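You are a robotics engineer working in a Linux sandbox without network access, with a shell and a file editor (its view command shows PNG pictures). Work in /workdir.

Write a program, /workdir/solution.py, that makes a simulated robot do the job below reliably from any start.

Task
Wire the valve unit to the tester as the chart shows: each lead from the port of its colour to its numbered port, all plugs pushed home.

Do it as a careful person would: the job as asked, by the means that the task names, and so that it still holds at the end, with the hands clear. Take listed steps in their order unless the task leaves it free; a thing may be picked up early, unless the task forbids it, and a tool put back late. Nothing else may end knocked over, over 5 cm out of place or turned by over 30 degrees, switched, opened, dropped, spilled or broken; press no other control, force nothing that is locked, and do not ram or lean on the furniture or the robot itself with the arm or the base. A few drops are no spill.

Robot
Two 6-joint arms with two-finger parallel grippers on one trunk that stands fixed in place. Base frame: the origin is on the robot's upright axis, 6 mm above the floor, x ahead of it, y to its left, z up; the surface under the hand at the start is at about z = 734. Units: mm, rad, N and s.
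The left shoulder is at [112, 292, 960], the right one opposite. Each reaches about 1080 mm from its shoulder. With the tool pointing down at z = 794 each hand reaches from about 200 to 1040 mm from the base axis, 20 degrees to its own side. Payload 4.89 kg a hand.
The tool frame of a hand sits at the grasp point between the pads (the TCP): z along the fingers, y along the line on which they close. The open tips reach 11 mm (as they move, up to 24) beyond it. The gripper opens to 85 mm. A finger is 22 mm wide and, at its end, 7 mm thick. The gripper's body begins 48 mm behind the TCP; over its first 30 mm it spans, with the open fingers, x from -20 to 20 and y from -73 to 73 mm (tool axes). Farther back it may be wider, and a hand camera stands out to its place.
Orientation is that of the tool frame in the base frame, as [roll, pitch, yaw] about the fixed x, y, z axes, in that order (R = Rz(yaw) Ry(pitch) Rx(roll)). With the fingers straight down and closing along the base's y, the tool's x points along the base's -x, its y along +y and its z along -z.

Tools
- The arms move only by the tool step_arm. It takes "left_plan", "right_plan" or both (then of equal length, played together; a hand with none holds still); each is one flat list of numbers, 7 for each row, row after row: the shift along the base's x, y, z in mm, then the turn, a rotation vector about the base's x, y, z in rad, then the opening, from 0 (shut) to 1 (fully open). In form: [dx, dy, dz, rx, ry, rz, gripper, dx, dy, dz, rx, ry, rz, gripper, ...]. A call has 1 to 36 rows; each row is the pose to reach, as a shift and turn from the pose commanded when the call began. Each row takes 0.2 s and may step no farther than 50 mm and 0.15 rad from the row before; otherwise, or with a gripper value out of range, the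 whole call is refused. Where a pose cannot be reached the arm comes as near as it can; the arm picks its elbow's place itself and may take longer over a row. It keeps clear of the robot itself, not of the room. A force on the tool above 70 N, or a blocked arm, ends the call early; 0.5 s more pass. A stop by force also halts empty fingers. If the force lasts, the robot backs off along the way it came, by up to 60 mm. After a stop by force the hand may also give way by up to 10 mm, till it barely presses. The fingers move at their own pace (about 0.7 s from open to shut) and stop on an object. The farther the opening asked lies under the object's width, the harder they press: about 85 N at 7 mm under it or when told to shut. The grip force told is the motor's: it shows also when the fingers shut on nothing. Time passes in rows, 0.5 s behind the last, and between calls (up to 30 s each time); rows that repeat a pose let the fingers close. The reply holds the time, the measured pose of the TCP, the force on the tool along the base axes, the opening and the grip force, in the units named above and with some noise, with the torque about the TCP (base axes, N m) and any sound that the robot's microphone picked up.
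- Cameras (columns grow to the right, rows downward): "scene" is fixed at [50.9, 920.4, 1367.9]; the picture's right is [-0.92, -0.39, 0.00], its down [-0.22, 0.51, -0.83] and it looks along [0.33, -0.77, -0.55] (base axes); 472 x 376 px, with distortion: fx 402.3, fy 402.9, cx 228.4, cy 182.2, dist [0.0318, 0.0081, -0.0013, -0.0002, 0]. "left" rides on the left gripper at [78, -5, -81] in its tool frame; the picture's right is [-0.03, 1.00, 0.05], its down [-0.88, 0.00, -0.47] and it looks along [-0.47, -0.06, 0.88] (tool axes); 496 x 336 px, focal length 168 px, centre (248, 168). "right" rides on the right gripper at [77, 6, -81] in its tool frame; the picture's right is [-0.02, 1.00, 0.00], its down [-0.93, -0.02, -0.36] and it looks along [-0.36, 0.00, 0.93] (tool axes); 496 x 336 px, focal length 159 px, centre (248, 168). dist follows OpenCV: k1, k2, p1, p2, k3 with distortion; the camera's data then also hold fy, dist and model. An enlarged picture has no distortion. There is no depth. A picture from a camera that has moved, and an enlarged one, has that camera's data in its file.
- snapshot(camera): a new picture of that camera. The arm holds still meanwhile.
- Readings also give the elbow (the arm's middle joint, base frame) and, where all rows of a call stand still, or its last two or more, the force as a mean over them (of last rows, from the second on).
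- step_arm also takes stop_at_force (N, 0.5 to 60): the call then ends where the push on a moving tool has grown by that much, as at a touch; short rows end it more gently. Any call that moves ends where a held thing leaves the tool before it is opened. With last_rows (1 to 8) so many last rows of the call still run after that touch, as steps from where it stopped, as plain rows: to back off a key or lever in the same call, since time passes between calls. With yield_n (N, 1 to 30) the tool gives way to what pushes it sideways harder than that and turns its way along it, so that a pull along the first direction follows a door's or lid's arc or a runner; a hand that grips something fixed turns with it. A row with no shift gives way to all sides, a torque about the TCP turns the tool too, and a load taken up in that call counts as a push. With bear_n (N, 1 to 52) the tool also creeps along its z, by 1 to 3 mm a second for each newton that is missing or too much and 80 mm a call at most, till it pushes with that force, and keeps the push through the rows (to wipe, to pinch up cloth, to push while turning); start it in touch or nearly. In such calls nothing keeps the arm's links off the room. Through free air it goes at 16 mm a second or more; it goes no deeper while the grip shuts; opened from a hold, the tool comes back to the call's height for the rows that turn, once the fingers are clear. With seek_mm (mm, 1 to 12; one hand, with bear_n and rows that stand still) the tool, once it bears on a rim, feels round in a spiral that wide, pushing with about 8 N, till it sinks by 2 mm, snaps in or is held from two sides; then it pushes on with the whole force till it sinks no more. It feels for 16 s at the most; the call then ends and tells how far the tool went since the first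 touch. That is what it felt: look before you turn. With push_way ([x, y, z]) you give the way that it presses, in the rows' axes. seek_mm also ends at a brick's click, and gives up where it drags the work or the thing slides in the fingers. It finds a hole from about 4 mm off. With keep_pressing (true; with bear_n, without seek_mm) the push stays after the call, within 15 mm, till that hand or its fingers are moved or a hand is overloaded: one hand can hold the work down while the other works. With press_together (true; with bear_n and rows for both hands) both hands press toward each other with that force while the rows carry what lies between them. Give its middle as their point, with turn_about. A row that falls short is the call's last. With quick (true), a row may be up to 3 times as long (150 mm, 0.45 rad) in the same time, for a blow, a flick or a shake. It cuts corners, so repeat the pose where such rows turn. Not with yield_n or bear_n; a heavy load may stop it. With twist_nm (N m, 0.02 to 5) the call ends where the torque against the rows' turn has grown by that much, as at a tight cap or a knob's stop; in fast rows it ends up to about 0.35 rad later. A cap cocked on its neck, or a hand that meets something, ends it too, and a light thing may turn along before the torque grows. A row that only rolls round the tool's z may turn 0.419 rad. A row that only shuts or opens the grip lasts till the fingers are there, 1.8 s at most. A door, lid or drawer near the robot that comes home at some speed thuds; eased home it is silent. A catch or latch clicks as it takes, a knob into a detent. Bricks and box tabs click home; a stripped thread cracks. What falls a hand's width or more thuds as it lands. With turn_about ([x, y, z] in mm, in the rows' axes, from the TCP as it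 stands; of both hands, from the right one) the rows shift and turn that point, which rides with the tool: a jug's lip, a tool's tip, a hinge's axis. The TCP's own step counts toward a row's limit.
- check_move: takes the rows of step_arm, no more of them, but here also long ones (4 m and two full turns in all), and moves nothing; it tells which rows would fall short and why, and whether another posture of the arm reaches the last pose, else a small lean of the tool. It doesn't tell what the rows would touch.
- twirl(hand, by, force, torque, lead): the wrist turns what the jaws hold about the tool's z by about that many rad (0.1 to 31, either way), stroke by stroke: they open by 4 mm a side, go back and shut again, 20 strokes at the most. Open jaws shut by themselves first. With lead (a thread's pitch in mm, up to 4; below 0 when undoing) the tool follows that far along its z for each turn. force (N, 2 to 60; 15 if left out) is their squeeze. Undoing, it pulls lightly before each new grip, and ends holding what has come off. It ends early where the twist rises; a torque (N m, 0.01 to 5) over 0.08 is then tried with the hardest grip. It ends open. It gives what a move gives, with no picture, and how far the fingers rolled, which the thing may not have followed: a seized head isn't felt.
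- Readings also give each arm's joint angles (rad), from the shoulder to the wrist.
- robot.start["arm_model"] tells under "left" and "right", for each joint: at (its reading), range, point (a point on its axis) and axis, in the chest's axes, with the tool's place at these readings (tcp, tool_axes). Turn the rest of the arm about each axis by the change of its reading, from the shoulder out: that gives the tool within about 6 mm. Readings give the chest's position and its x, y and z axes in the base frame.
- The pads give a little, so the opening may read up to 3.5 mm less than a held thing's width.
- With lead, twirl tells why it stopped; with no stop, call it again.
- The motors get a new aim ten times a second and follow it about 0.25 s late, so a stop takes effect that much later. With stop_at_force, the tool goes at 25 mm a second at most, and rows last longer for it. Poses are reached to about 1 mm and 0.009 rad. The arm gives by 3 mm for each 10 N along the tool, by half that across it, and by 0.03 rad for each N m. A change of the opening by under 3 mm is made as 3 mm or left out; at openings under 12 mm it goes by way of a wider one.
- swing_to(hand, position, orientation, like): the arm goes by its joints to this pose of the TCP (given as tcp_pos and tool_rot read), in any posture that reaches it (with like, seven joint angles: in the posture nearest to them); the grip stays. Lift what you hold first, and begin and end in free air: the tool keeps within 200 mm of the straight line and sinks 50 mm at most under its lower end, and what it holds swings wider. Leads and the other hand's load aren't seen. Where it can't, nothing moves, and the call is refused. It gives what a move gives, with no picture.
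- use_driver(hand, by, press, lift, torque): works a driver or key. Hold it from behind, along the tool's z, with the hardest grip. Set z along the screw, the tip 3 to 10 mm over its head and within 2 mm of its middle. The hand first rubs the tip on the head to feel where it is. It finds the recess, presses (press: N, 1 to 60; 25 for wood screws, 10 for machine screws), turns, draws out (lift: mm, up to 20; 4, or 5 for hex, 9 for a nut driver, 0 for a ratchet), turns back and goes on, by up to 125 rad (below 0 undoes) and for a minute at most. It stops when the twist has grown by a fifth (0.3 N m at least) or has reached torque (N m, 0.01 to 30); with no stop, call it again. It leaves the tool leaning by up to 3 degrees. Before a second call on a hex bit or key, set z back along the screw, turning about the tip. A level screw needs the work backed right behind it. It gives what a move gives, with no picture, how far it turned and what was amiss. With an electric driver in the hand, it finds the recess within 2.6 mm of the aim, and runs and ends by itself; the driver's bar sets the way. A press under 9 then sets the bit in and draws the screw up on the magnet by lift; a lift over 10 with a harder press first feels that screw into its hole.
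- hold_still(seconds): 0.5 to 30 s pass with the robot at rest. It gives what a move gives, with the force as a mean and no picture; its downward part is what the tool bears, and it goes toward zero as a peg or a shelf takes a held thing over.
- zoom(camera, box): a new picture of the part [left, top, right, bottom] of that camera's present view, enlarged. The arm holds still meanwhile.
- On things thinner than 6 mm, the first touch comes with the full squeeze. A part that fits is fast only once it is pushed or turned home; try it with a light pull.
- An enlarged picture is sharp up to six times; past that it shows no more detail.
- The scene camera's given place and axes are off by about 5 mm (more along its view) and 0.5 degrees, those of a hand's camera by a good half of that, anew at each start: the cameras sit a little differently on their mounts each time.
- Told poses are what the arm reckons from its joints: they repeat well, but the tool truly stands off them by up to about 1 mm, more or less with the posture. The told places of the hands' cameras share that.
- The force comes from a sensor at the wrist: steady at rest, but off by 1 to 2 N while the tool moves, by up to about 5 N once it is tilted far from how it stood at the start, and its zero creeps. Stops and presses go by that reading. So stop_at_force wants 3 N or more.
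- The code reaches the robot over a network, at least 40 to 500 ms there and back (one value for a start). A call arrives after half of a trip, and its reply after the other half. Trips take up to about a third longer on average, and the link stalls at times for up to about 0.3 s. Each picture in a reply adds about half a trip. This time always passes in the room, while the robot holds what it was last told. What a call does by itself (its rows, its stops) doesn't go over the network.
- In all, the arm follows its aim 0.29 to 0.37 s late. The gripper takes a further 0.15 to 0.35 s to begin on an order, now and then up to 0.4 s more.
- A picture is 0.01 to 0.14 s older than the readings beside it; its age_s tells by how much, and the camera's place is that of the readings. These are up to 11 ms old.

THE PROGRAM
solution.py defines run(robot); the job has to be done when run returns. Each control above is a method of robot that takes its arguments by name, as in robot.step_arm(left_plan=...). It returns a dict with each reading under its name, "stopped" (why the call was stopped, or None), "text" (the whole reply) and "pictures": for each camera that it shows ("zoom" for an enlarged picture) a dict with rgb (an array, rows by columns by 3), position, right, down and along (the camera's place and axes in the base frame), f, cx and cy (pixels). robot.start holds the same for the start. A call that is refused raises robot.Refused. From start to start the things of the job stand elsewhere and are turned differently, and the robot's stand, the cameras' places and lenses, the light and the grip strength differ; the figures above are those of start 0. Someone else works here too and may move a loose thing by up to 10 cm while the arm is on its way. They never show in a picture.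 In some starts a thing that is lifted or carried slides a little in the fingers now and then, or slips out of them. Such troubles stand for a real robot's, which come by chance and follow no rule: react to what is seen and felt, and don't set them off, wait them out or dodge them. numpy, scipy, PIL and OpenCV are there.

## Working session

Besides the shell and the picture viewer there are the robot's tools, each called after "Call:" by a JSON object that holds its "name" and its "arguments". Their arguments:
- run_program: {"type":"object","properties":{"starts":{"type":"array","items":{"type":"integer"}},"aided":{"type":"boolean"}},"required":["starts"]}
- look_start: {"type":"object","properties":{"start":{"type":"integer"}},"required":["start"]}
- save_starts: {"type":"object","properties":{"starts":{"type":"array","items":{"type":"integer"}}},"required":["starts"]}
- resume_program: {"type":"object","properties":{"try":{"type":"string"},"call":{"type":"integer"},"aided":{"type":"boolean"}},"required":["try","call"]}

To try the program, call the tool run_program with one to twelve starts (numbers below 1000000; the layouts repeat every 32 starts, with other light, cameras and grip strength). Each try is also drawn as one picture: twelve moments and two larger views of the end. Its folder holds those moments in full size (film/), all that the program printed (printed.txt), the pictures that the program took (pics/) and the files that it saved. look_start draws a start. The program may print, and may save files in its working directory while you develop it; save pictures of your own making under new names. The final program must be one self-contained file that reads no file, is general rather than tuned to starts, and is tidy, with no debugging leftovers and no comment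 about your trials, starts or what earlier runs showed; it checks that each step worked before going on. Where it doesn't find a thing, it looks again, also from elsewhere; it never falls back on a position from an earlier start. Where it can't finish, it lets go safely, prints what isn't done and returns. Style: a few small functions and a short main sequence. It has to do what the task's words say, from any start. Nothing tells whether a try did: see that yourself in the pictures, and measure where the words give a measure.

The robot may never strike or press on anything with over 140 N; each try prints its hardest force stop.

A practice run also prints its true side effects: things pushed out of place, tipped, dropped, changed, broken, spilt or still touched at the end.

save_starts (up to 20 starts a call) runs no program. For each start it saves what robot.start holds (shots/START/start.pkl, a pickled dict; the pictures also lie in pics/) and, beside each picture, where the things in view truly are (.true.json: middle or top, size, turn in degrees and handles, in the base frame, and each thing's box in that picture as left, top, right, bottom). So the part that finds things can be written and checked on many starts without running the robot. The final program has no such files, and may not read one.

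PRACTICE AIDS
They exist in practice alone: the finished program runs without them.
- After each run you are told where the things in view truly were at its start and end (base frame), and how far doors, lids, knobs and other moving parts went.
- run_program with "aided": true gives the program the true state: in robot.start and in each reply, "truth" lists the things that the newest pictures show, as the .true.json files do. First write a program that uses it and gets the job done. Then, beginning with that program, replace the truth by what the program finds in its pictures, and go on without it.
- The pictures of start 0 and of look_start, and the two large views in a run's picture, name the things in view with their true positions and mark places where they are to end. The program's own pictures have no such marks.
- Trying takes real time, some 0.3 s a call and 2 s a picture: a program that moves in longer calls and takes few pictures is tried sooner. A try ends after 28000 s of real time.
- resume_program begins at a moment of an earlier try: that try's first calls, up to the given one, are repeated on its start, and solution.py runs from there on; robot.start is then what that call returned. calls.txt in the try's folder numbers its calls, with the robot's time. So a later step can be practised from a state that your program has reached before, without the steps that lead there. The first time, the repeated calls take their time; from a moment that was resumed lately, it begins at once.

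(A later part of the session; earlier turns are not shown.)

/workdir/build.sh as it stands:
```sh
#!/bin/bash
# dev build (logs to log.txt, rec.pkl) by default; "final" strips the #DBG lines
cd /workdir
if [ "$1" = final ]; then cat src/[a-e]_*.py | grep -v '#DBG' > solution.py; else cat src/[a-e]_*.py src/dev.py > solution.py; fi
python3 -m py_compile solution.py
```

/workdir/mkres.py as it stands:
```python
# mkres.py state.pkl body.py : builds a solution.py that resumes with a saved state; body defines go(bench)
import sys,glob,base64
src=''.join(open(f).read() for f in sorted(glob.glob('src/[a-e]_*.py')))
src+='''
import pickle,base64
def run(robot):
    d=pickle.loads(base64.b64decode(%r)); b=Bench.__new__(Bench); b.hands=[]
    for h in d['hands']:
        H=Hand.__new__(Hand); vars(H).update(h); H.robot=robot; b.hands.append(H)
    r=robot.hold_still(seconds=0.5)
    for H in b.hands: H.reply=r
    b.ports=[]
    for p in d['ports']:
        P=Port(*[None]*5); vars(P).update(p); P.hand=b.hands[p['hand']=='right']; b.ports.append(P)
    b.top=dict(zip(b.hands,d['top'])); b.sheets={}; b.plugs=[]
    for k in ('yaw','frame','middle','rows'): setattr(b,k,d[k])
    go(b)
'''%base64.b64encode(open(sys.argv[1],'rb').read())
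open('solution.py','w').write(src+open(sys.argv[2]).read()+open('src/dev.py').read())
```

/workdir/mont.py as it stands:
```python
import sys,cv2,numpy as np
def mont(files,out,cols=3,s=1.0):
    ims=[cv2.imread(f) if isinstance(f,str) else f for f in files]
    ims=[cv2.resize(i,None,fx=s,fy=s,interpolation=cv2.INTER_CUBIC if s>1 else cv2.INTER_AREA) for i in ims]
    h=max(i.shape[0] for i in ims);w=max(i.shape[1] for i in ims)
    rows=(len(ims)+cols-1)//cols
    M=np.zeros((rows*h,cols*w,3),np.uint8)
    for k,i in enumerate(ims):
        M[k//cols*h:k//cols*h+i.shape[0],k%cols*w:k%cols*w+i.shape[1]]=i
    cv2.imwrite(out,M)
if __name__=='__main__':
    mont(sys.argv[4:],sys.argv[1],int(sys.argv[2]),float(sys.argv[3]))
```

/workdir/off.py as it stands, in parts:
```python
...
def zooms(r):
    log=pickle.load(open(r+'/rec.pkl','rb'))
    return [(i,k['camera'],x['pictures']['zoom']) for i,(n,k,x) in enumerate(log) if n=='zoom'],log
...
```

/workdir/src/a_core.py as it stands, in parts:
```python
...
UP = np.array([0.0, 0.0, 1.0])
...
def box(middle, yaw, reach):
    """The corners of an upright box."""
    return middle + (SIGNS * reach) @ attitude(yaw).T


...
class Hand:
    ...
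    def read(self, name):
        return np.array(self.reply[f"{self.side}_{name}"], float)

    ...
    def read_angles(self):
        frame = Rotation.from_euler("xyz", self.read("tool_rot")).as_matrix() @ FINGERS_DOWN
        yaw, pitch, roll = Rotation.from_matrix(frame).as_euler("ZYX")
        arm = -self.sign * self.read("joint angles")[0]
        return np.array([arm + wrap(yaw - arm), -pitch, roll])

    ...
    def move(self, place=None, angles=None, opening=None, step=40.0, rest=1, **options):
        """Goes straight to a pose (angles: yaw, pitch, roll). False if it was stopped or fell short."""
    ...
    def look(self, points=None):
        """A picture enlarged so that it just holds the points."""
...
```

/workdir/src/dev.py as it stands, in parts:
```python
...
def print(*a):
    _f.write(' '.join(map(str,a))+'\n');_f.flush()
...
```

Call:
{"name": "run_program", "arguments": {"starts": [8,76,77,78,79,80,81,105]}}

```text
start 8: the program ran to its end; ended at 624 s after 317 calls; force stops 0; side effects: none; picture: runs/021_start8/film.png
truly, at the start (base frame, mm): red test lead middle [808.0, 160.0, 739.0]; red test plug middle [895.0, 433.0, 743.0], turned -153.0 degrees; red test plug middle [729.0, -131.0, 743.0], turned 168.0 degrees; blue test lead middle [577.0, -19.0, 738.0]; blue test plug middle [596.0, 269.0, 743.0], turned -70.0 degrees; blue test plug middle [580.0, -316.0, 743.0], turned -76.0 degrees; yellow test lead middle [769.0, 16.0, 739.0]; yellow test plug middle [790.0, 303.0, 743.0], turned -37.0 degrees; yellow test plug middle [763.0, -276.0, 743.0], turned 89.0 degrees; green test lead middle [705.0, 57.0, 738.0]; green test plug middle [740.0, 355.0, 743.0], turned 69.0 degrees; green test plug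 middle [718.0, -220.0, 743.0], turned -110.0 degrees; purple test lead middle [626.0, 170.0, 740.0]; purple test plug middle [771.0, 421.0, 744.0], turned 165.0 degrees; purple test plug middle [578.0, -111.0, 743.0], turned 15.0 degrees
truly, at the end (base frame, mm): red test lead middle [777.0, 155.0, 754.0]; red test plug middle [857.0, 288.0, 792.0], turned 160.0 degrees; red test plug middle [829.0, 0.0, 791.0], turned 142.0 degrees; blue test lead middle [681.0, 75.0, 757.0]; blue test plug middle [848.0, 189.0, 791.0], turned 12.0 degrees; blue test plug middle [824.0, -50.0, 791.0], turned 178.0 degrees; yellow test lead middle [742.0, 121.0, 757.0]; yellow test plug middle [862.0, 338.0, 791.0], turned -168.0 degrees; yellow test plug middle [819.0, -100.0, 791.0], turned -161.0 degrees; green test lead middle [685.0, 28.0, 753.0]; green test plug middle [843.0, 139.0, 791.0], turned 14.0 degrees; green test plug middle [814.0, -150.0, 791.0], turned -168.0 degrees; purple test lead middle [727.0, 38.0, 761.0]; purple test plug middle [852.0, 239.0, 791.0], turned -36.0 degrees; purple test plug middle [810.0, -199.0, 791.0], turned 48.0 degrees

start 76: the program ran to its end; ended at 722 s after 384 calls; force stops 0; side effects: none; picture: runs/021_start76/film.png
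truly, at the start (base frame, mm): red test lead middle [552.0, 1.0, 752.0]; red test plug middle [457.0, 288.0, 757.0], turned -47.0 degrees; red test plug middle [552.0, -310.0, 756.0], turned -5.0 degrees; blue test lead middle [414.0, 144.0, 753.0]; blue test plug middle [364.0, 444.0, 756.0], turned -171.0 degrees; blue test plug middle [335.0, -140.0, 757.0], turned -112.0 degrees; yellow test lead middle [459.0, 9.0, 752.0]; yellow test plug middle [499.0, 322.0, 756.0], turned 95.0 degrees; yellow test plug middle [435.0, -304.0, 756.0], turned 97.0 degrees; green test lead middle [432.0, 7.0, 752.0]; green test plug middle [435.0, 311.0, 756.0], turned 112.0 degrees; green test plug middle [528.0, -274.0, 756.0], turned -165.0 degrees; purple test lead middle [358.0, 108.0, 752.0]; purple test plug middle [329.0, 419.0, 756.0], turned -149.0 degrees; purple test plug middle [417.0, -191.0, 757.0], turned -106.0 degrees
truly, at the end (base frame, mm): red test lead middle [506.0, 83.0, 777.0]; red test plug middle [562.0, 318.0, 805.0], turned -82.0 degrees; red test plug middle [595.0, 30.0, 805.0], turned 92.0 degrees; blue test lead middle [502.0, 37.0, 768.0]; blue test plug middle [573.0, 219.0, 805.0], turned 38.0 degrees; blue test plug middle [600.0, -20.0, 805.0], turned 155.0 degrees; yellow test lead middle [475.0, 129.0, 769.0]; yellow test plug middle [556.0, 368.0, 805.0], turned 165.0 degrees; yellow test plug middle [606.0, -69.0, 805.0], turned -127.0 degrees; green test lead middle [453.0, 45.0, 768.0]; green test plug middle [579.0, 169.0, 805.0], turned 46.0 degrees; green test plug middle [611.0, -119.0, 805.0], turned -157.0 degrees; purple test lead middle [478.0, 47.0, 774.0]; purple test plug middle [567.0, 268.0, 805.0], turned 66.0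 degrees; purple test plug middle [617.0, -169.0, 805.0], turned -167.0 degrees

start 77: the program ran to its end; ended at 646 s after 352 calls; force stops 1, the hardest at 70 N; side effects: none; picture: runs/021_start77/film.png
truly, at the start (base frame, mm): red test lead middle [554.0, 90.0, 742.0]; red test plug middle [551.0, 404.0, 745.0], turned -122.0 degrees; red test plug middle [578.0, -223.0, 745.0], turned -47.0 degrees; blue test lead middle [338.0, -70.0, 739.0]; blue test plug middle [347.0, 216.0, 745.0], turned 76.0 degrees; blue test plug middle [406.0, -371.0, 745.0], turned -22.0 degrees; yellow test lead middle [561.0, -97.0, 741.0]; yellow test plug middle [611.0, 212.0, 745.0], turned -104.0 degrees; yellow test plug middle [526.0, -409.0, 745.0], turned -28.0 degrees; green test lead middle [547.0, 60.0, 742.0]; green test plug middle [568.0, 337.0, 745.0], turned -63.0 degrees; green test plug middle [498.0, -236.0, 745.0], turned -87.0 degrees; purple test lead middle [484.0, 25.0, 740.0]; purple test plug middle [469.0, 296.0, 745.0], turned -87.0 degrees; purple test plug middle [421.0, -243.0, 745.0], turned -99.0 degrees
truly, at the end (base frame, mm): red test lead middle [474.0, 79.0, 759.0]; red test plug middle [620.0, 212.0, 793.0], turned -2.0 degrees; red test plug middle [612.0, -78.0, 793.0], turned 83.0 degrees; blue test lead middle [458.0, -13.0, 760.0]; blue test plug middle [617.0, 112.0, 793.0], turned 134.0 degrees; blue test plug middle [611.0, -128.0, 793.0], turned 179.0 degrees; yellow test lead middle [502.0, 33.0, 759.0]; yellow test plug middle [621.0, 262.0, 793.0], turned 27.0 degrees; yellow test plug middle [610.0, -178.0, 793.0], turned 168.0 degrees; green test lead middle [501.0, -34.0, 761.0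]; green test plug middle [616.0, 62.0, 793.0], turned 19.0 degrees; green test plug middle [608.0, -228.0, 793.0], turned -92.0 degrees; purple test lead middle [498.0, -40.0, 761.0]; purple test plug middle [618.0, 162.0, 793.0], turned -4.0 degrees; purple test plug middle [607.0, -278.0, 793.0], turned 151.0 degrees

start 78: the program ran to its end; ended at 926 s after 445 calls; force stops 0; side effects: none; picture: runs/021_start78/film.png
truly, at the start (base frame, mm): red test lead middle [548.0, -60.0, 737.0]; red test plug middle [563.0, 255.0, 742.0], turned -35.0 degrees; red test plug middle [533.0, -374.0, 742.0], turned -40.0 degrees; blue test lead middle [341.0, 117.0, 737.0]; blue test plug middle [393.0, 413.0, 742.0], turned -77.0 degrees; blue test plug middle [269.0, -177.0, 742.0], turned -66.0 degrees; yellow test lead middle [478.0, 147.0, 738.0]; yellow test plug middle [626.0, 407.0, 742.0], turned -159.0 degrees; yellow test plug middle [475.0, -149.0, 742.0], turned -29.0 degrees; green test lead middle [525.0, 122.0, 737.0]; green test plug middle [536.0, 432.0, 742.0], turned -121.0 degrees; green test plug middle [525.0, -190.0, 742.0], turned -62.0 degrees; purple test lead middle [319.0, 40.0, 737.0]; purple test plug middle [307.0, 337.0, 742.0], turned -132.0 degrees; purple test plug middle [301.0, -257.0, 742.0], turned -43.0 degrees; lead chart middle [803.0, -94.0, 899.0], turned -100.0 degrees
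truly, at the end (base frame, mm): red test lead middle [475.0, 74.0, 760.0]; red test plug middle [586.0, 267.0, 790.0], turned -179.0 degrees; red test plug middle [569.0, -23.0, 790.0], turned 87.0 degrees; blue test lead middle [420.0, 65.0, 760.0]; blue test plug middle [580.0, 167.0, 790.0], turned 22.0 degrees; blue test plug middle [566.0, -73.0, 791.0], turned 46.0 degrees; yellow test lead middle [459.0, 98.0, 755.0]; yellow test plug middle [589.0, 317.0, 790.0], turned -141.0 degrees; yellow test plug middle [563.0, -123.0, 790.0], turned 150.0 degrees; green test lead middle [448.0, 22.0, 755.0]; green test plug middle [577.0, 117.0, 790.0], turned 71.0 degrees; green test plug middle [560.0, -173.0, 790.0], turned -93.0 degrees; purple test lead middle [455.0, 8.0, 759.0]; purple test plug middle [583.0, 217.0, 790.0], turned -81.0 degrees; purple test plug middle [557.0, -222.0, 790.0], turned -89.0 degrees

start 79: the program ran to its end; ended at 648 s after 352 calls; force stops 0; side effects: none; picture: runs/021_start79/film.png
truly, at the start (base frame, mm): red test lead middle [430.0, 37.0, 737.0]; red test plug middle [532.0, 313.0, 741.0], turned -139.0 degrees; red test plug middle [417.0, -259.0, 740.0], turned -116.0 degrees; blue test lead middle [323.0, 79.0, 736.0]; blue test plug middle [438.0, 336.0, 740.0], turned -128.0 degrees; blue test plug middle [271.0, -207.0, 740.0], turned -49.0 degrees; yellow test lead middle [464.0, 160.0, 739.0]; yellow test plug middle [473.0, 467.0, 740.0], turned -26.0 degrees; yellow test plug middle [467.0, -140.0, 741.0], turned -78.0 degrees; green test lead middle [481.0, 107.0, 736.0]; green test plug middle [466.0, 421.0, 740.0], turned 8.0 degrees; green test plug middle [499.0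, -207.0, 740.0], turned -36.0 degrees; purple test lead middle [382.0, 77.0, 736.0]; purple test plug middle [303.0, 362.0, 740.0], turned -105.0 degrees; purple test plug middle [312.0, -211.0, 740.0], turned -76.0 degrees
truly, at the end (base frame, mm): red test lead middle [431.0, 155.0, 758.0]; red test plug middle [560.0, 356.0, 789.0], turned -94.0 degrees; red test plug middle [539.0, 67.0, 789.0], turned 79.0 degrees; blue test lead middle [401.0, 108.0, 753.0]; blue test plug middle [553.0, 257.0, 789.0], turned -32.0 degrees; blue test plug middle [535.0, 17.0, 789.0], turned 91.0 degrees; yellow test lead middle [437.0, 191.0, 757.0]; yellow test plug middle [564.0, 406.0, 789.0], turned -7.0 degrees; yellow test plug middle [532.0, -33.0, 789.0], turned 118.0 degrees; green test lead middle [398.0, 101.0, 755.0]; green test plug middle [549.0, 207.0, 789.0], turned -8.0 degrees; green test plug middle [528.0, -83.0, 789.0], turned 161.0 degrees; purple test lead middle [420.0, 91.0, 755.0]; purple test plug middle [556.0, 306.0, 789.0], turned 3.0 degrees; purple test plug middle [524.0, -132.0, 789.0], turned 174.0 degrees

start 80: the program ran to its end; ended at 638 s after 352 calls; force stops 0; side effects: none; picture: runs/021_start80/film.png
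truly, at the start (base frame, mm): red test lead middle [486.0, -35.0, 747.0]; red test plug middle [486.0, 277.0, 751.0], turned 0.0 degrees; red test plug middle [504.0, -348.0, 751.0], turned -129.0 degrees; blue test lead middle [337.0, -84.0, 746.0]; blue test plug middle [329.0, 214.0, 751.0], turned -51.0 degrees; blue test plug middle [266.0, -359.0, 751.0], turned -91.0 degrees; yellow test lead middle [482.0, 29.0, 747.0]; yellow test plug middle [471.0, 339.0, 751.0], turned -170.0 degrees; yellow test plug middle [484.0, -278.0, 751.0], turned -28.0 degrees; green test lead middle [431.0, 106.0, 746.0]; green test plug middle [407.0, 411.0, 751.0], turned -87.0 degrees; green test plug middle [452.0, -204.0, 751.0], turned -60.0 degrees; purple test lead middle [383.0, -97.0, 747.0]; purple test plug middle [396.0, 186.0, 751.0], turned -156.0 degrees; purple test plug middle [485.0, -391.0, 751.0], turned 118.0 degrees; lead chart middle [809.0, 52.0, 904.0], turned -89.0 degrees
truly, at the end (base frame, mm): red test lead middle [418.0, 38.0, 766.0]; red test plug middle [528.0, 237.0, 799.0], turned -172.0 degrees; red test plug middle [543.0, -52.0, 799.0], turned 94.0 degrees; blue test lead middle [383.0, 18.0, 767.0]; blue test plug middle [534.0, 138.0, 799.0], turned 31.0 degrees; blue test plug middle [545.0, -102.0, 799.0], turned 84.0 degrees; yellow test lead middle [426.0, 45.0, 766.0]; yellow test plug middle [526.0, 287.0, 799.0], turned -171.0 degrees; yellow test plug middle [548.0, -152.0, 799.0], turned 168.0 degrees; green test lead middle [412.0, -15.0, 766.0]; green test plug middle [536.0, 88.0, 799.0], turned -33.0 degrees; green test plug middle [550.0, -202.0, 799.0], turned -87.0 degrees; purple test lead middle [423.0, -35.0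, 770.0]; purple test plug middle [531.0, 187.0, 799.0], turned 79.0 degrees; purple test plug middle [553.0, -252.0, 799.0], turned -135.0 degrees

start 81: the program ran to its end; ended at 684 s after 364 calls; force stops 0; side effects: none; picture: runs/021_start81/film.png
truly, at the start (base frame, mm): red test lead middle [380.0, 32.0, 740.0]; red test plug middle [347.0, 311.0, 745.0], turned -102.0 degrees; red test plug middle [381.0, -256.0, 745.0], turned -61.0 degrees; blue test lead middle [245.0, 3.0, 740.0]; blue test plug middle [306.0, 301.0, 745.0], turned -94.0 degrees; blue test plug middle [323.0, -254.0, 745.0], turned -65.0 degrees; yellow test lead middle [470.0, 118.0, 741.0]; yellow test plug middle [474.0, 425.0, 745.0], turned -119.0 degrees; yellow test plug middle [476.0, -191.0, 745.0], turned -32.0 degrees; green test lead middle [457.0, 33.0, 740.0]; green test plug middle [427.0, 341.0, 745.0], turned -103.0 degrees; green test plug middle [444.0, -277.0, 745.0], turned 89.0 degrees; purple test lead middle [295.0, 142.0, 740.0]; purple test plug middle [279.0, 442.0, 745.0], turned -138.0 degrees; purple test plug middle [319.0, -150.0, 745.0], turned -57.0 degrees; lead chart middle [771.0, 143.0, 899.0], turned -88.0 degrees
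truly, at the end (base frame, mm): red test lead middle [396.0, 113.0, 759.0]; red test plug middle [504.0, 316.0, 793.0], turned -35.0 degrees; red test plug middle [508.0, 26.0, 793.0], turned 68.0 degrees; blue test lead middle [353.0, 82.0, 757.0]; blue test plug middle [505.0, 216.0, 793.0], turned 8.0 degrees; blue test plug middle [508.0, -24.0, 793.0], turned 113.0 degrees; yellow test lead middle [395.0, 144.0, 756.0]; yellow test plug middle [503.0, 366.0, 793.0], turned 86.0 degrees; yellow test plug middle [509.0, -74.0, 793.0], turned -164.0 degrees; green test lead middle [376.0, 63.0, 757.0]; green test plug middle [505.0, 166.0, 793.0], turned 13.0 degrees; green test plug middle [510.0, -124.0, 793.0], turned -144.0 degrees; purple test lead middle [392.0, 51.0, 766.0]; purple test plug middle [504.0, 266.0, 793.0], turned -1.0 degrees; purple test plug middle [510.0, -174.0, 793.0], turned -168.0 degrees

start 105: the program ran to its end; ended at 843 s after 404 calls; force stops 0; side effects: none; picture: runs/021_start105/film.png
truly, at the start (base frame, mm): red test lead middle [534.0, 191.0, 744.0]; red test plug middle [528.0, 498.0, 748.0], turned -65.0 degrees; red test plug middle [505.0, -110.0, 748.0], turned -109.0 degrees; blue test lead middle [318.0, 267.0, 743.0]; blue test plug middle [292.0, 555.0, 748.0], turned -159.0 degrees; blue test plug middle [358.0, -28.0, 748.0], turned -63.0 degrees; yellow test lead middle [493.0, 247.0, 744.0]; yellow test plug middle [476.0, 559.0, 748.0], turned -124.0 degrees; yellow test plug middle [536.0, -54.0, 749.0], turned -67.0 degrees; green test lead middle [437.0, 124.0, 744.0]; green test plug middle [459.0, 432.0, 748.0], turned -126.0 degrees; green test plug middle [382.0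, -183.0, 748.0], turned -32.0 degrees; purple test lead middle [449.0, 158.0, 744.0]; purple test plug middle [365.0, 416.0, 748.0], turned -98.0 degrees; purple test plug middle [469.0, -132.0, 748.0], turned -70.0 degrees
truly, at the end (base frame, mm): red test lead middle [504.0, 262.0, 765.0]; red test plug middle [574.0, 454.0, 797.0], turned 178.0 degrees; red test plug middle [605.0, 165.0, 797.0], turned 121.0 degrees; blue test lead middle [454.0, 188.0, 761.0]; blue test plug middle [584.0, 354.0, 797.0], turned -5.0 degrees; blue test plug middle [610.0, 116.0, 797.0], turned 179.0 degrees; yellow test lead middle [483.0, 272.0, 760.0]; yellow test plug middle [568.0, 503.0, 797.0], turned -38.0 degrees; yellow test plug middle [616.0, 66.0, 797.0], turned -170.0 degrees; green test lead middle [477.0, 122.0, 760.0]; green test plug middle [590.0, 305.0, 797.0], turned -5.0 degrees; green test plug middle [621.0, 16.0, 797.0], turned -162.0 degrees; purple test lead middle [488.0, 177.0, 760.0]; purple test plug middle [579.0, 404.0, 797.0], turned -36.0 degrees; purple test plug middle [627.0, -33.0, 797.0], turned 164.0 degrees
```

```bash
cd /workdir && python3 lg.py runs/021_start* | sed -E 's/grasp cost ([-0-9]+) \[[^]]*\] [0-9.]+ -?[0-9]+ False; gap [0-9.]+; draw out \[[^]]*\]/drawn(\1)/' | grep -v '^$' | cut -c1-330
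```

```text
### runs/021_start105 
 t red #64 [-51. 264.] drawn(26)
ok:vy24 ok:vr24 
 t green #132 [-125. 205.] grasp cost 7 [1.95 0. 0.] 23.0 -3 True; gap 14.8; FAIL: the lead caught or slipped on the way.
 t yellow #150 [-96. 330.] grasp cost -2 [1.68 0. 0.] 25.0 -3 True; gap 15.1; held [3.87 0.63 -23.6] off [-3.05 0.57 6.51 0.07] 0.83; push 24 13.8 snap
 t red #175 [-222. 213.] drawn(14)
 t green #193 [-190. 152.] grasp cost 12 [2.37 0. 0.] 23.0 -3 True; gap 15.1; FAIL: the lead caught or slipped on the way.
ok:vp24 ok:tp24 
 t blue #259 [-283. 347.] drawn(14)
ok:tb24 ok:vb24 ok:tr24 ok:vg24 ok:tg24 All five leads are wired as the chart shows.
 inspect x1 last: -1.0/0.55 -0.8/0.44 -0.8/0.46 -0.8/0.46 -0.8/0.41 -0.2/0.46 -0.0/0.52 -0.0/0.50 -0.0/0.47 -0.2/0.46
### runs/021_start76 
 t green #64 [-137. 222.] drawn(15)
ok:vg36 ok:tg36 ok:tb36 ok:vr36 
 t red #186 [-102. 160.] drawn(30)
ok:vy24 ok:vb36 ok:ty48 ok:tr48 
 t purple #311 [-232. 325.] drawn(12)
ok:tp36 ok:vp48 All five leads are wired as the chart shows.
 inspect x1 last: -0.5/0.54 -0.5/0.50 -0.5/0.57 -0.2/0.52 -0.5/0.46 -0.8/0.51 -0.5/0.58 -0.5/0.56 -0.0/0.47 -0.0/0.46
### runs/021_start77 
 v red #64 [-42. -209.] drawn(26)
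 t yellow #82 [-24. 216.] grasp cost 1 [-0.03 0. 0.] 0 0 False; slide [-80. -0.84 0.] [0.59 -0.39 -0.51]
ok:tg24 ok:ty24 ok:vy24 ok:vg24 ok:vr36 ok:tr24 ok:tp24 ok:vp24 ok:vb24 ok:tb36 All five leads are wired as the chart shows.
 inspect x1 last: -0.2/0.53 -0.2/0.47 -0.0/0.47 -0.2/0.44 -0.2/0.37 -0.0/0.56 0.2/0.58 0.2/0.58 0.5/0.55 -0.0/0.48
### runs/021_start78 
 t red #64 [-32. 202.] grasp cost 0 [-0.05 0. 0.] 0 0 False; slide [-79.33 -10.35 0.] [0.23 -0.27 -0.47]
 v green #80 [-47. -234.] drawn(26)
ok:tg24 ok:vy24 ok:vr36 
 t red #174 [-108. 193.] grasp cost 22 [1.61 0. 0.] 21.0 -15 False; gap 20.0; FAIL: the fingers did not shut on the plug alone.
ok:vg24 
 t red #214 [-123. 180.] grasp cost 20 [2.2 0. 0.] 23.0 0 True; gap 15.2; held [0.43 -0.23 -20.22] off [2.56 -0.06 -3.51 0.25] 0.74; FAIL: the plug has slid in the fingers.
ok:tr36 
 t yellow #263 [-15. 327.] drawn(23)
ok:ty24 ok:tb36 
 v blue #332 [-302. -235.] drawn(15)
ok:vb24 
 t purple #375 [-291. 273.] drawn(14)
ok:tp24 ok:vp24 All five leads are wired as the chart shows.
 inspect x1 last: -1.0/0.57 -0.5/0.54 -0.8/0.56 -0.5/0.55 -0.5/0.46 -0.5/0.52 -0.2/0.58 -0.0/0.55 -0.0/0.54 -0.2/0.51
### runs/021_start79 
 t red #64 [-40. 173.] drawn(25)
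ok:vy24 ok:vg24 ok:tg24 ok:vr24 ok:tb24 ok:ty24 ok:tr24 ok:vb24 
 t purple #282 [-275. 228.] drawn(14)
ok:tp24 ok:vp24 All five leads are wired as the chart shows.
 inspect x1 last: -0.2/0.49 -0.0/0.36 -0.0/0.42 -0.0/0.45 0.2/0.37 -1.0/0.51 -0.8/0.49 -0.5/0.52 -0.5/0.48 -0.5/0.47
### runs/021_start8 
ok:vr24 ok:vy24 ok:tr24 ok:ty24 ok:tg24 ok:vg24 ok:tp24 ok:vp24 
 v blue #264 [-225. -405.] grasp cost -2 [-2.02 0. 0.] 25.0 -3 True; gap 15.1; held [3.3 -0.16 -19.58] off [-0.4 -0.11 1.13 0.12] 0.74; push 24 9.8 snap
ok:tb36 All five leads are wired as the chart shows.
 inspect x1 last: -0.2/0.52 -0.2/0.47 -0.2/0.53 -0.0/0.54 -0.2/0.45 -0.2/0.45 -0.0/0.49 0.2/0.53 0.2/0.50 -0.2/0.42
### runs/021_start80 
 t red #64 [-50. 257.] grasp cost 176 [1.54 0. -0.25] 21.0 -15 False; grasp cost 0 [0.05 0. 0.] 0 0 False; slide [-58.88 -2.64 0.] [0.11 -0.13 -0.52]
ok:vr24 ok:tg24 ok:vg24 ok:vy24 ok:vp24 ok:tp24 ok:tr36 ok:ty24 ok:tb24 
 v blue #307 [-299. -364.] drawn(14)
ok:vb24 All five leads are wired as the chart shows.
 inspect x1 last: -0.2/0.58 -0.0/0.51 -0.2/0.51 -0.2/0.53 -0.5/0.43 -0.2/0.54 -0.0/0.54 0.2/0.57 0.2/0.57 -0.0/0.48
### runs/021_start81 
 v yellow #64 [-45. -283.] drawn(21)
ok:tg36 ok:vy24 ok:ty48 ok:vg36 ok:vr48 ok:tr36 ok:tb48 ok:vb36 
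 t purple #292 [-233. 344.] drawn(23)
ok:tp36 ok:vp24 All five leads are wired as the chart shows.
 inspect x1 last: -0.5/0.52 -0.2/0.45 -0.0/0.47 -0.5/0.48 -0.2/0.38 -0.0/0.56 -0.0/0.54 0.2/0.59 -0.0/0.50 -0.0/0.49
```

```bash
cd /workdir && grep -n 'stopped' runs/021_start77/log.txt | grep -v 'as much as was asked' | cut -c1-250; n=$(grep -n 'stopped' runs/021_start77/log.txt | grep -v 'as much as was asked' | head -1 | cut -d: -f1); sed -n "$((n-7)),$((n+4))p" runs/021_start77/log.txt | cut -c1-150; echo; grep -B3 'another go' runs/021_start105/log.txt | cut -c1-200
```

```text
103:  #91 F 138.2 l [549.7, 209.4, 776.9] [3.142, 0.009, 3.119] [-0.1, 0.0, -0.2] 0.0 43.7 stopped in row 11 (left hand): the force on the tool passed its limit at 70 N (the reading {'stops so far': '1, the hardest at 70 N'}
grasp cost 1 [-0.03  0.    0.  ] 0 0 False
  #86 F 124.3 l [609.0, 208.1, 892.3] [3.14, -0.002, 3.116] [0.1, 0.4, -0.3] 0.0 43.3  
  #87 F 125.8 l [609.2, 208.0, 806.4] [3.14, -0.001, 3.117] [-0.1, 0.0, 0.0] 0.0 43.1  
  #88 F6 128.6 l [610.0, 208.0, 777.1] [3.14, 0.0, 3.117] [-0.2, 0.0, 0.3] 0.0 43.3  
  #89 F 130.5 l [609.8, 207.7, 776.3] [3.14, 0.0, 3.117] [-1.2, 0.4, 5.2] 0.0 44.4  
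slide [-80.    -0.84   0.  ] [ 0.59 -0.39 -0.51]
  #90 F 135.6 l [568.2, 208.7, 776.1] [3.14, 0.007, 3.119] [3.7, 0.6, 6.3] 0.0 43.8  
  #91 F 138.2 l [549.7, 209.4, 776.9] [3.142, 0.009, 3.119] [-0.1, 0.0, -0.2] 0.0 43.7 stopped in row 11 (left hand): the force on the tool passed its
  #92 F 139.3 l [549.8, 209.5, 846.7] [-3.14, 0.01, 3.119] [0.2, 0.0, -0.5] 0.0 43.7  {'stops so far': '1, the hardest at 70 N'}
  #93 F 140.2 l [550.3, 209.4, 877.9] [-3.14, 0.01, 3.117] [0.0, 0.2, -0.5] 0.0 43.5  {'stops so far': '1, the hardest at 70 N'}
  #94 F 142.3 l [482.1, 295.5, 1037.2] [3.136, -0.084, 3.117] [-0.2, 0.0, 0.2] 85.2 0.1  {'stops so far': '1, the hardest at 70 N'}
  #95 F 143.6 l [482.2, 295.4, 1037.2] [3.136, -0.084, 3.117] [-0.3, 0.0, 0.2] 85.2 0.0  {'stops so far': '1, the hardest at 70 N'}

  #139 F 267.9 l [460.2, 425.3, 771.2] [-3.138, 0.002, -1.189] [0.0, 0.1, -0.1] 14.8 23.9 stopped in row 2 (left hand): the held thing left the tool; the commanded pose is now the  
gap 14.8
  #140 F10 270.0 l [460.2, 425.5, 801.2] [-3.138, 0.002, -1.189] [0.2, 0.2, -1.0] 14.8 23.7 stopped in row 3 (left hand): the held thing left the tool; the commanded pose is now the  
The green plug for the tester needs another go: the lead caught or slipped on the way.
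--
gap 15.1
  #201 F10 395.4 l [402.4, 366.6, 800.7] [-3.14, -0.002, -0.764] [0.1, 0.1, -0.6] 15.1 23.2  
  #202 F10 397.7 l [402.3, 366.4, 830.1] [-3.14, -0.002, -0.764] [-0.2, 0.1, -0.2] 0.0 17.8 stopped in row 2 (left hand): the held thing left the tool; the commanded pose is now the  
The green plug for the tester needs another go: the lead caught or slipped on the way.
```

```bash
cd /workdir && python3 - <<'E'
import pickle,glob,numpy as np
L=pickle.load(open('runs/021_start77/rec.pkl','rb'))
print(L[91][2]['stopped'], {k:v for k,v in L[91][1].items() if 'plan' not in k})
L=pickle.load(open('runs/021_start105/rec.pkl','rb'))
print(L[139][2]['stopped'])
print([(i,x[h+'_gripper_force']) for i,(n,k,x) in enumerate(L) if n=='step_arm' for h in ('left','right') if h+'_plan' in k and k[h+'_plan'][6]==0 and 11<x[h+'_finger_gap']<18][::6])
E
python3 - <<'E'
from off import *
Z,log=zooms('runs/021_start77')
sel=[p for i,c,p in Z if c=='left' and 83<i<99]
print([i for i,c,p in Z if c=='left' and 83<i<99])
cv2.imwrite('v.png',np.hstack([cv2.resize(p['rgb'][...,::-1],None,fx=1.4,fy=1.4) for p in sel]))
E
```

```text
stopped in row 11 (left hand): the force on the tool passed its limit at 70 N (the readings are from after the stop); the commanded pose is now the measured one {'bear_n': 6, 'keep_pressing': True, 'push_way': [0, 0, -1]}
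stopped in row 2 (left hand): the held thing left the tool; the commanded pose is now the measured one
[(71, 23.4), (90, 23.7), (97, 23.7), (116, 24.2), (123, 24.1), (142, 23.5), (162, 23.1), (182, 24.5), (201, 23.2), (221, 23.4), (241, 24.1), (248, 24.2), (267, 23.9), (286, 24.1), (293, 23.8), (312, 24.1), (319, 24.9), (338, 23.5), (345, 23.8), (364, 24.0), (384, 24.0), (391, 23.7)]
[84, 97]
```

View /workdir/v.png

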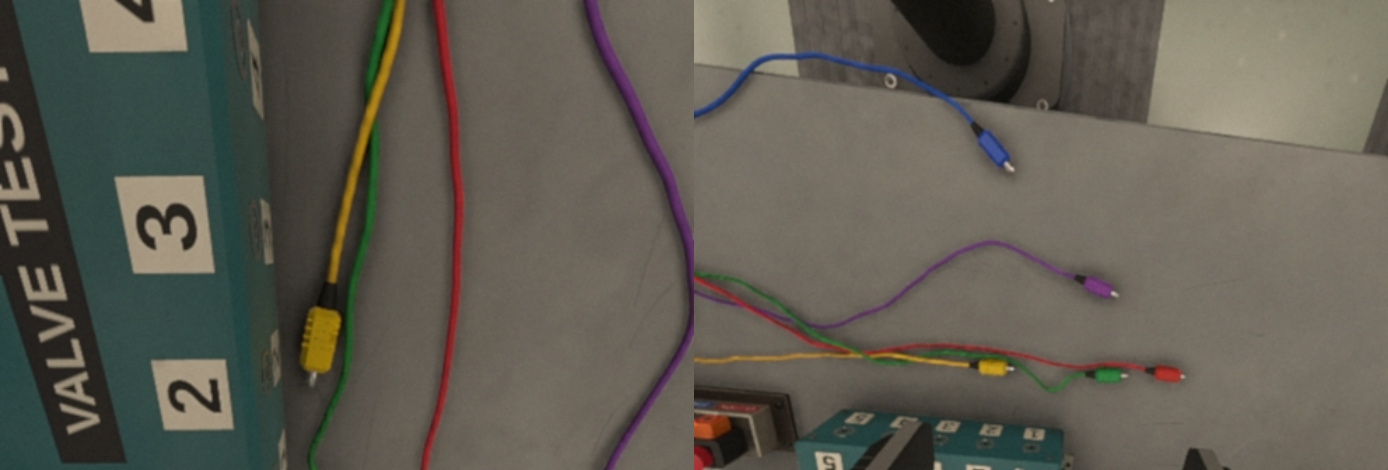

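```bash
cd /workdir && grep -h -o 'passed its limit at [0-9]* N' runs/*/log.txt | sort | uniq -c; grep -l 'passed its limit' runs/*/log.txt; grep -c '^slide' runs/0[12]*/log.txt | awk -F: '{s+=$2} END{print s" slides"}'; cat > body.py <<'E'

def go(bench):
    hand = bench.hands[0]
    hand.aim, hand.angles, hand.opening = hand.read('tcp_pos'), hand.read_angles(), 0
    pressing = {"bear_n": 6, "keep_pressing": True, "push_way": [0, 0, -1]}
    for k in range(10):
        hand.move(hand.aim + (-3.9, 0.1, 0), step=2, rest=0, **pressing)
        if k in (2, 4, 6): hand.look(box(hand.read('tcp_pos') - 30 * UP, 0, (30, 40, 10)))
E
python3 mkres.py runs/021_start77/state82.pkl body.py
```

```text
      2 passed its limit at 70 N
      1 passed its limit at 80 N
runs/008_start0/log.txt
runs/021_start77/log.txt
21 slides
```

Call:
{"name": "resume_program", "arguments": {"try": "021_start77", "call": 90}}

```text
start 77: the program ran to its end; ended at 148 s after 14 calls; force stops 0; side effects: tl yellow lead a is still touched; picture: runs/022_start77/film.png
truly, at the start (base frame, mm): red test lead middle [554.0, 90.0, 742.0]; red test plug middle [551.0, 404.0, 745.0], turned -122.0 degrees; red test plug middle [578.0, -223.0, 745.0], turned -47.0 degrees; blue test lead middle [338.0, -70.0, 739.0]; blue test plug middle [347.0, 216.0, 745.0], turned 76.0 degrees; blue test plug middle [406.0, -371.0, 745.0], turned -22.0 degrees; yellow test lead middle [561.0, -97.0, 741.0]; yellow test plug middle [611.0, 212.0, 745.0], turned -104.0 degrees; yellow test plug middle [526.0, -409.0, 745.0], turned -28.0 degrees; green test lead middle [547.0, 60.0, 742.0]; green test plug middle [568.0, 337.0, 745.0], turned -63.0 degrees; green test plug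 middle [498.0, -236.0, 745.0], turned -87.0 degrees; purple test lead middle [484.0, 25.0, 740.0]; purple test plug middle [469.0, 296.0, 745.0], turned -87.0 degrees; purple test plug middle [421.0, -243.0, 745.0], turned -99.0 degrees
truly, at the end (base frame, mm): red test lead middle [520.0, 106.0, 742.0]; red test plug middle [551.0, 415.0, 745.0], turned -11.0 degrees; red test plug middle [426.0, -178.0, 745.0], turned 171.0 degrees; blue test lead middle [338.0, -70.0, 739.0]; blue test plug middle [347.0, 216.0, 745.0], turned 76.0 degrees; blue test plug middle [406.0, -371.0, 745.0], turned -22.0 degrees; yellow test lead middle [550.0, -97.0, 741.0]; yellow test plug middle [535.0, 215.0, 745.0], turned -5.0 degrees; yellow test plug middle [526.0, -409.0, 745.0], turned 45.0 degrees; green test lead middle [520.0, 58.0, 743.0]; green test plug middle [554.0, 348.0, 745.0], turned -99.0 degrees; green test plug middle [498.0, -243.0, 745.0], turned -83.0 degrees; purple test lead middle [480.0, 34.0, 740.0]; purple test plug middle [461.0, 325.0, 745.0], turned -128.0 degrees; purple test plug middle [420.0, -244.0, 745.0], turned -95.0 degrees; lead chart middle [884.0, -23.0, 899.0], turned -91.0 degrees
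```

```bash
cd /workdir && grep ' F ' runs/022_start77/log.txt | cut -c1-170; python3 -c "
from off import *
Z,log=zooms('runs/022_start77')
cv2.imwrite('v.png',np.hstack([p['rgb'][...,::-1] for i,c,p in Z]))"
```

```text
  #2 F 137.7 l [564.3, 209.0, 776.3] [-3.142, 0.007, 3.119] [3.3, -0.9, 5.8] 0.0 43.3  
  #3 F 138.8 l [560.6, 209.0, 776.2] [3.14, 0.007, 3.119] [3.9, 0.3, 6.4] 0.0 43.8  
  #4 F 139.9 l [556.9, 209.2, 776.3] [3.14, 0.007, 3.119] [3.9, -0.3, 6.2] 0.0 44.2  
  #6 F 141.0 l [553.0, 209.2, 776.1] [3.14, 0.007, 3.119] [4.1, 0.4, 6.9] 0.0 44.1  
  #7 F 142.1 l [548.5, 209.6, 776.1] [3.14, 0.007, 3.119] [3.7, -0.4, 6.5] 0.0 43.8  
  #9 F 143.3 l [544.9, 209.4, 776.2] [3.14, 0.007, 3.119] [3.8, 0.7, 6.8] 0.0 43.3  
  #10 F 144.4 l [540.8, 209.4, 776.3] [-3.142, 0.007, 3.119] [3.7, -0.8, 6.4] 0.0 43.8  
  #12 F 145.6 l [536.3, 209.7, 776.2] [3.14, 0.006, 3.119] [3.3, 0.1, 4.7] 0.0 43.5  
  #13 F 146.7 l [533.4, 209.6, 776.2] [3.14, 0.007, 3.119] [4.0, 1.3, 6.2] 0.0 43.4  
  #14 F 147.8 l [529.4, 209.8, 776.3] [3.14, 0.007, 3.119] [3.9, 0.1, 6.6] 0.0 43.4  
```

View /workdir/v.png

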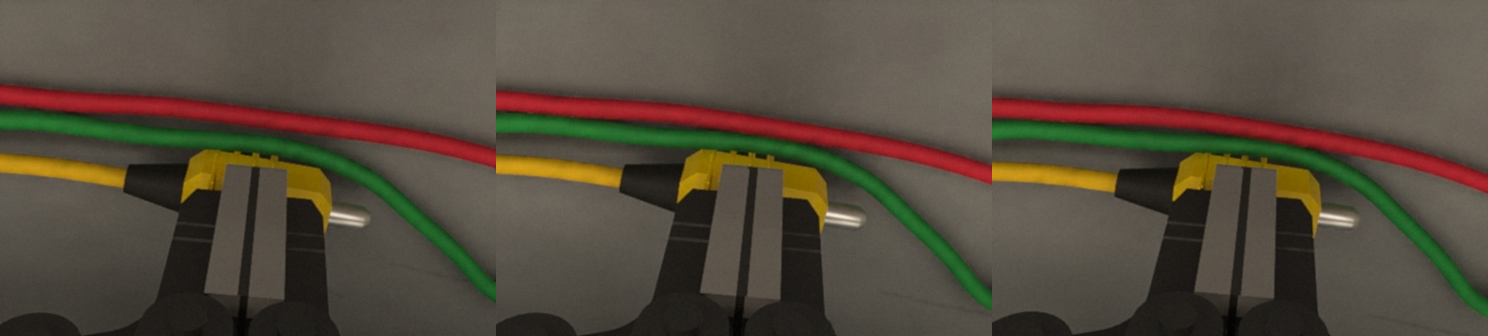

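```bash
cd /workdir && grep -B4 'passed its limit' runs/008_start0/log.txt | cut -c1-175; python3 - <<'E'
import pickle,numpy as np
L=pickle.load(open('runs/021_start77/rec.pkl','rb'))
print(np.array(L[91][1]['left_plan']).reshape(-1,7)[[0,1,10,-1]].round(2))
print({k:v for k,v in L[91][2].items() if k.startswith('left_') and 'joint' not in k}); print(L[90][2]['left_joint angles'],L[91][2]['left_joint angles'])
E
```

```text
grasp Plug(colour='purple', place=array([241.01, 419.86, 742.06]), yaw=np.float64(2.0943951023931953), score=np.float32(1.0547818)) Grasp(cost=np.float32(81.91724), tips=array
  #1245 F 1992.7 l [295.8, 468.1, 874.2] [2.644, 0.004, -1.047] [-0.9, 0.2, 1.1] 21.1 0.1  
  #1246 F 1994.5 l [256.0, 445.2, 791.8] [2.644, 0.004, -1.047] [-0.5, 0.7, 0.9] 21.1 0.1  
  #1247 F6 1998.0 l [243.7, 439.0, 765.4] [2.646, 0.003, -1.049] [-0.5, 0.8, 1.6] 21.1 0.0  
  #1248 F 1999.5 l [246.1, 440.5, 768.7] [2.644, -0.005, -1.049] [-0.4, 0.8, 0.8] 0.0 61.5 stopped in row 1 (left hand): the force on the tool passed its limit at 80 N (the re
--
grasp Plug(colour='purple', place=array([217.46, 405.74, 742.06]), yaw=np.float64(2.234021442552742), score=np.float32(1.0472091)) Grasp(cost=np.float32(58.931007), tips=array
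  #1401 F 2202.0 l [270.8, 453.4, 874.6] [2.637, 0.002, -0.911] [-0.5, 0.5, 1.0] 20.4 0.1  {'stops so far': '1, the hardest at 80 N'}
  #1402 F 2204.0 l [234.7, 425.9, 792.4] [2.637, 0.0, -0.913] [-0.5, 0.8, 0.9] 20.4 0.1  {'stops so far': '1, the hardest at 80 N'}
  #1403 F6 2207.4 l [223.5, 416.6, 765.7] [2.637, 0.0, -0.913] [0.1, 1.4, 1.5] 20.4 0.2  {'stops so far': '1, the hardest at 80 N'}
  #1404 F 2209.0 l [224.5, 417.8, 766.9] [2.637, 0.0, -0.904] [0.1, 0.8, 0.7] 0.0 66.2 stopped in row 1 (left hand): the force on the tool passed its limit at 70 N (the readin
[[-1.950e+00  3.000e-02  0.000e+00  0.000e+00  0.000e+00  0.000e+00
   0.000e+00]
 [-3.900e+00  6.000e-02  0.000e+00  0.000e+00  0.000e+00  0.000e+00
   0.000e+00]
 [-2.146e+01  3.100e-01  0.000e+00  0.000e+00  0.000e+00  0.000e+00
   0.000e+00]
 [-3.707e+01  5.400e-01  0.000e+00  0.000e+00  0.000e+00  0.000e+00
   0.000e+00]]
{'left_tcp_pos': [549.7, 209.4, 776.9], 'left_tool_rot': [3.142, 0.009, 3.119], 'left_ft_force': [-0.1, 0.0, -0.2], 'left_ft_torque': [-0.01, -0.01, -0.01], 'left_finger_gap': 0.0, 'left_gripper_force': 43.7, 'left_elbow': [246.9, 383.9, 1340.0]}
[0.15, 0.494, 0.0, 2.018, 2.517, 1.573, 0.126] [0.154, 0.464, 0.0, 2.07, 2.543, 1.573, 0.129]
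```

```bash
cd /workdir && python3 - <<'E'
import pickle
L=pickle.load(open('runs/021_start77/rec.pkl','rb'))
open('solution.py','w').write('''
def run(robot):
    try:
        r = robot.step_arm(stop_at_force=15, **%r)
        print(r["clock"], r["stopped"], r["left_tcp_pos"], r["left_ft_force"])
    except robot.Refused as e:
        print("refused", e)
''' % L[91][1])
E
```

```text
(no output)
```

Call:
{"name": "resume_program", "arguments": {"try": "021_start77", "call": 90}}

```text
start 77: the program ran to its end; ended at 138 s after 1 calls; force stops 1, the hardest at 70 N; side effects: the hand isn't clear of tl yellow lead a; picture: runs/023_start77/film.png
truly, at the start (base frame, mm): red test lead middle [554.0, 90.0, 742.0]; red test plug middle [551.0, 404.0, 745.0], turned -122.0 degrees; red test plug middle [578.0, -223.0, 745.0], turned -47.0 degrees; blue test lead middle [338.0, -70.0, 739.0]; blue test plug middle [347.0, 216.0, 745.0], turned 76.0 degrees; blue test plug middle [406.0, -371.0, 745.0], turned -22.0 degrees; yellow test lead middle [561.0, -97.0, 741.0]; yellow test plug middle [611.0, 212.0, 745.0], turned -104.0 degrees; yellow test plug middle [526.0, -409.0, 745.0], turned -28.0 degrees; green test lead middle [547.0, 60.0, 742.0]; green test plug middle [568.0, 337.0, 745.0], turned -63.0 degrees; green test plug middle [498.0, -236.0, 745.0], turned -87.0 degrees; purple test lead middle [484.0, 25.0, 740.0]; purple test plug middle [469.0, 296.0, 745.0], turned -87.0 degrees; purple test plug middle [421.0, -243.0, 745.0], turned -99.0 degrees
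truly, at the end (base frame, mm): red test lead middle [529.0, 105.0, 742.0]; red test plug middle [551.0, 415.0, 745.0], turned -34.0 degrees; red test plug middle [426.0, -178.0, 745.0], turned -172.0 degrees; blue test lead middle [338.0, -70.0, 739.0]; blue test plug middle [347.0, 216.0, 745.0], turned 76.0 degrees; blue test plug middle [406.0, -371.0, 745.0], turned -22.0 degrees; yellow test lead middle [555.0, -99.0, 741.0]; yellow test plug middle [558.0, 215.0, 745.0], turned -91.0 degrees; yellow test plug middle [526.0, -409.0, 745.0], turned -64.0 degrees; green test lead middle [530.0, 58.0, 743.0]; green test plug middle [557.0, 347.0, 745.0], turned -87.0 degrees; green test plug middle [498.0, -241.0, 745.0], turned -84.0 degrees; purple test lead middle [480.0, 34.0, 740.0]; purple test plug middle [461.0, 325.0, 745.0], turned -127.0 degrees; purple test plug middle [420.0, -244.0, 745.0], turned -96.0 degrees; lead chart middle [884.0, -23.0, 899.0], turned -91.0 degrees
138.2 stopped in row 11 (left hand): the force on the tool passed its limit at 70 N (the readings are from after the stop); the commanded pose is now the measured one [549.5, 209.5, 776.7] [-0.1, 0.0, -0.2]
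```

```bash
cd /workdir && cat runs/023_start77/printed.txt; ./build.sh final
```

```text
138.2 stopped in row 11 (left hand): the force on the tool passed its limit at 70 N (the readings are from after the stop); the commanded pose is now the measured one [549.5, 209.5, 776.7] [-0.1, 0.0, -0.2]
```

```bash
cd /workdir && python3 - <<'E'
import glob,re,numpy as np
R=[]
for f in sorted(glob.glob('runs/01[0458]_start*/log.txt')+glob.glob('runs/021_start*/log.txt')):
    t=open(f).read()
    g=[float(m) for m in re.findall(r'F24 .*?\] \[.*?\] \[.*?\] [\d.]+ ([\d.]+)',t)]
    s=re.findall(r'^push (\d+) ([\d.]+) .*snap',t,re.M)
    if g and s: R.append((np.median(g),f.split('start')[1].split('/')[0],max(int(a) for a,b in s),np.mean([int(a) for a,b in s]),max(float(b) for a,b in s)))
print('; '.join('g%.0f s%s max%d mean%.0f d%.1f'%r for r in sorted(R)))
E
```

```text
g21 s79 max24 mean24 d10.5; g21 s71 max48 mean36 d11.7; g24 s15 max24 mean24 d14.2; g24 s105 max24 mean24 d14.4; g26 s4 max24 mean24 d14.0; g26 s3 max24 mean24 d10.1; g27 s13 max24 mean24 d11.3; g27 s34 max24 mean24 d10.5; g27 s34 max24 mean24 d10.2; g30 s10 max24 mean24 d13.2; g31 s78 max36 mean28 d11.3; g35 s66 max24 mean24 d11.5; g37 s75 max36 mean35 d11.1; g39 s8 max36 mean25 d11.6; g39 s8 max36 mean25 d10.5; g41 s11 max24 mean24 d11.0; g42 s11 max24 mean24 d10.4; g48 s68 max48 mean35 d11.2; g49 s35 max24 mean24 d10.9; g54 s77 max36 mean26 d10.7; g55 s76 max48 mean38 d11.0; g57 s65 max48 mean43 d12.1; g59 s7 max36 mean28 d10.5; g62 s70 max24 mean24 d10.9; g62 s1 max24 mean24 d11.3; g62 s9 max48 mean38 d10.9; g64 s72 max24 mean24 d10.5; g68 s80 max36 mean25 d10.7; g68 s5 max24 mean24 d10.9; g69 s12 max36 mean26 d10.9; g71 s74 max48 mean36 d10.9; g73 s69 max36 mean25 d10.4; g75 s64 max24 mean24 d11.3; g76 s14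 max36 mean30 d11.0; g77 s39 max24 mean24 d10.5; g78 s81 max48 mean37 d10.8; g79 s2 max36 mean31 d10.7; g80 s6 max24 mean24 d10.7; g84 s67 max24 mean24 d10.9; g85 s0 max48 mean34 d10.8; g90 s17 max48 mean48 d10.9; g91 s16 max24 mean24 d10.6; g97 s40 max48 mean46 d11.1; g98 s73 max48 mean43 d11.0
```

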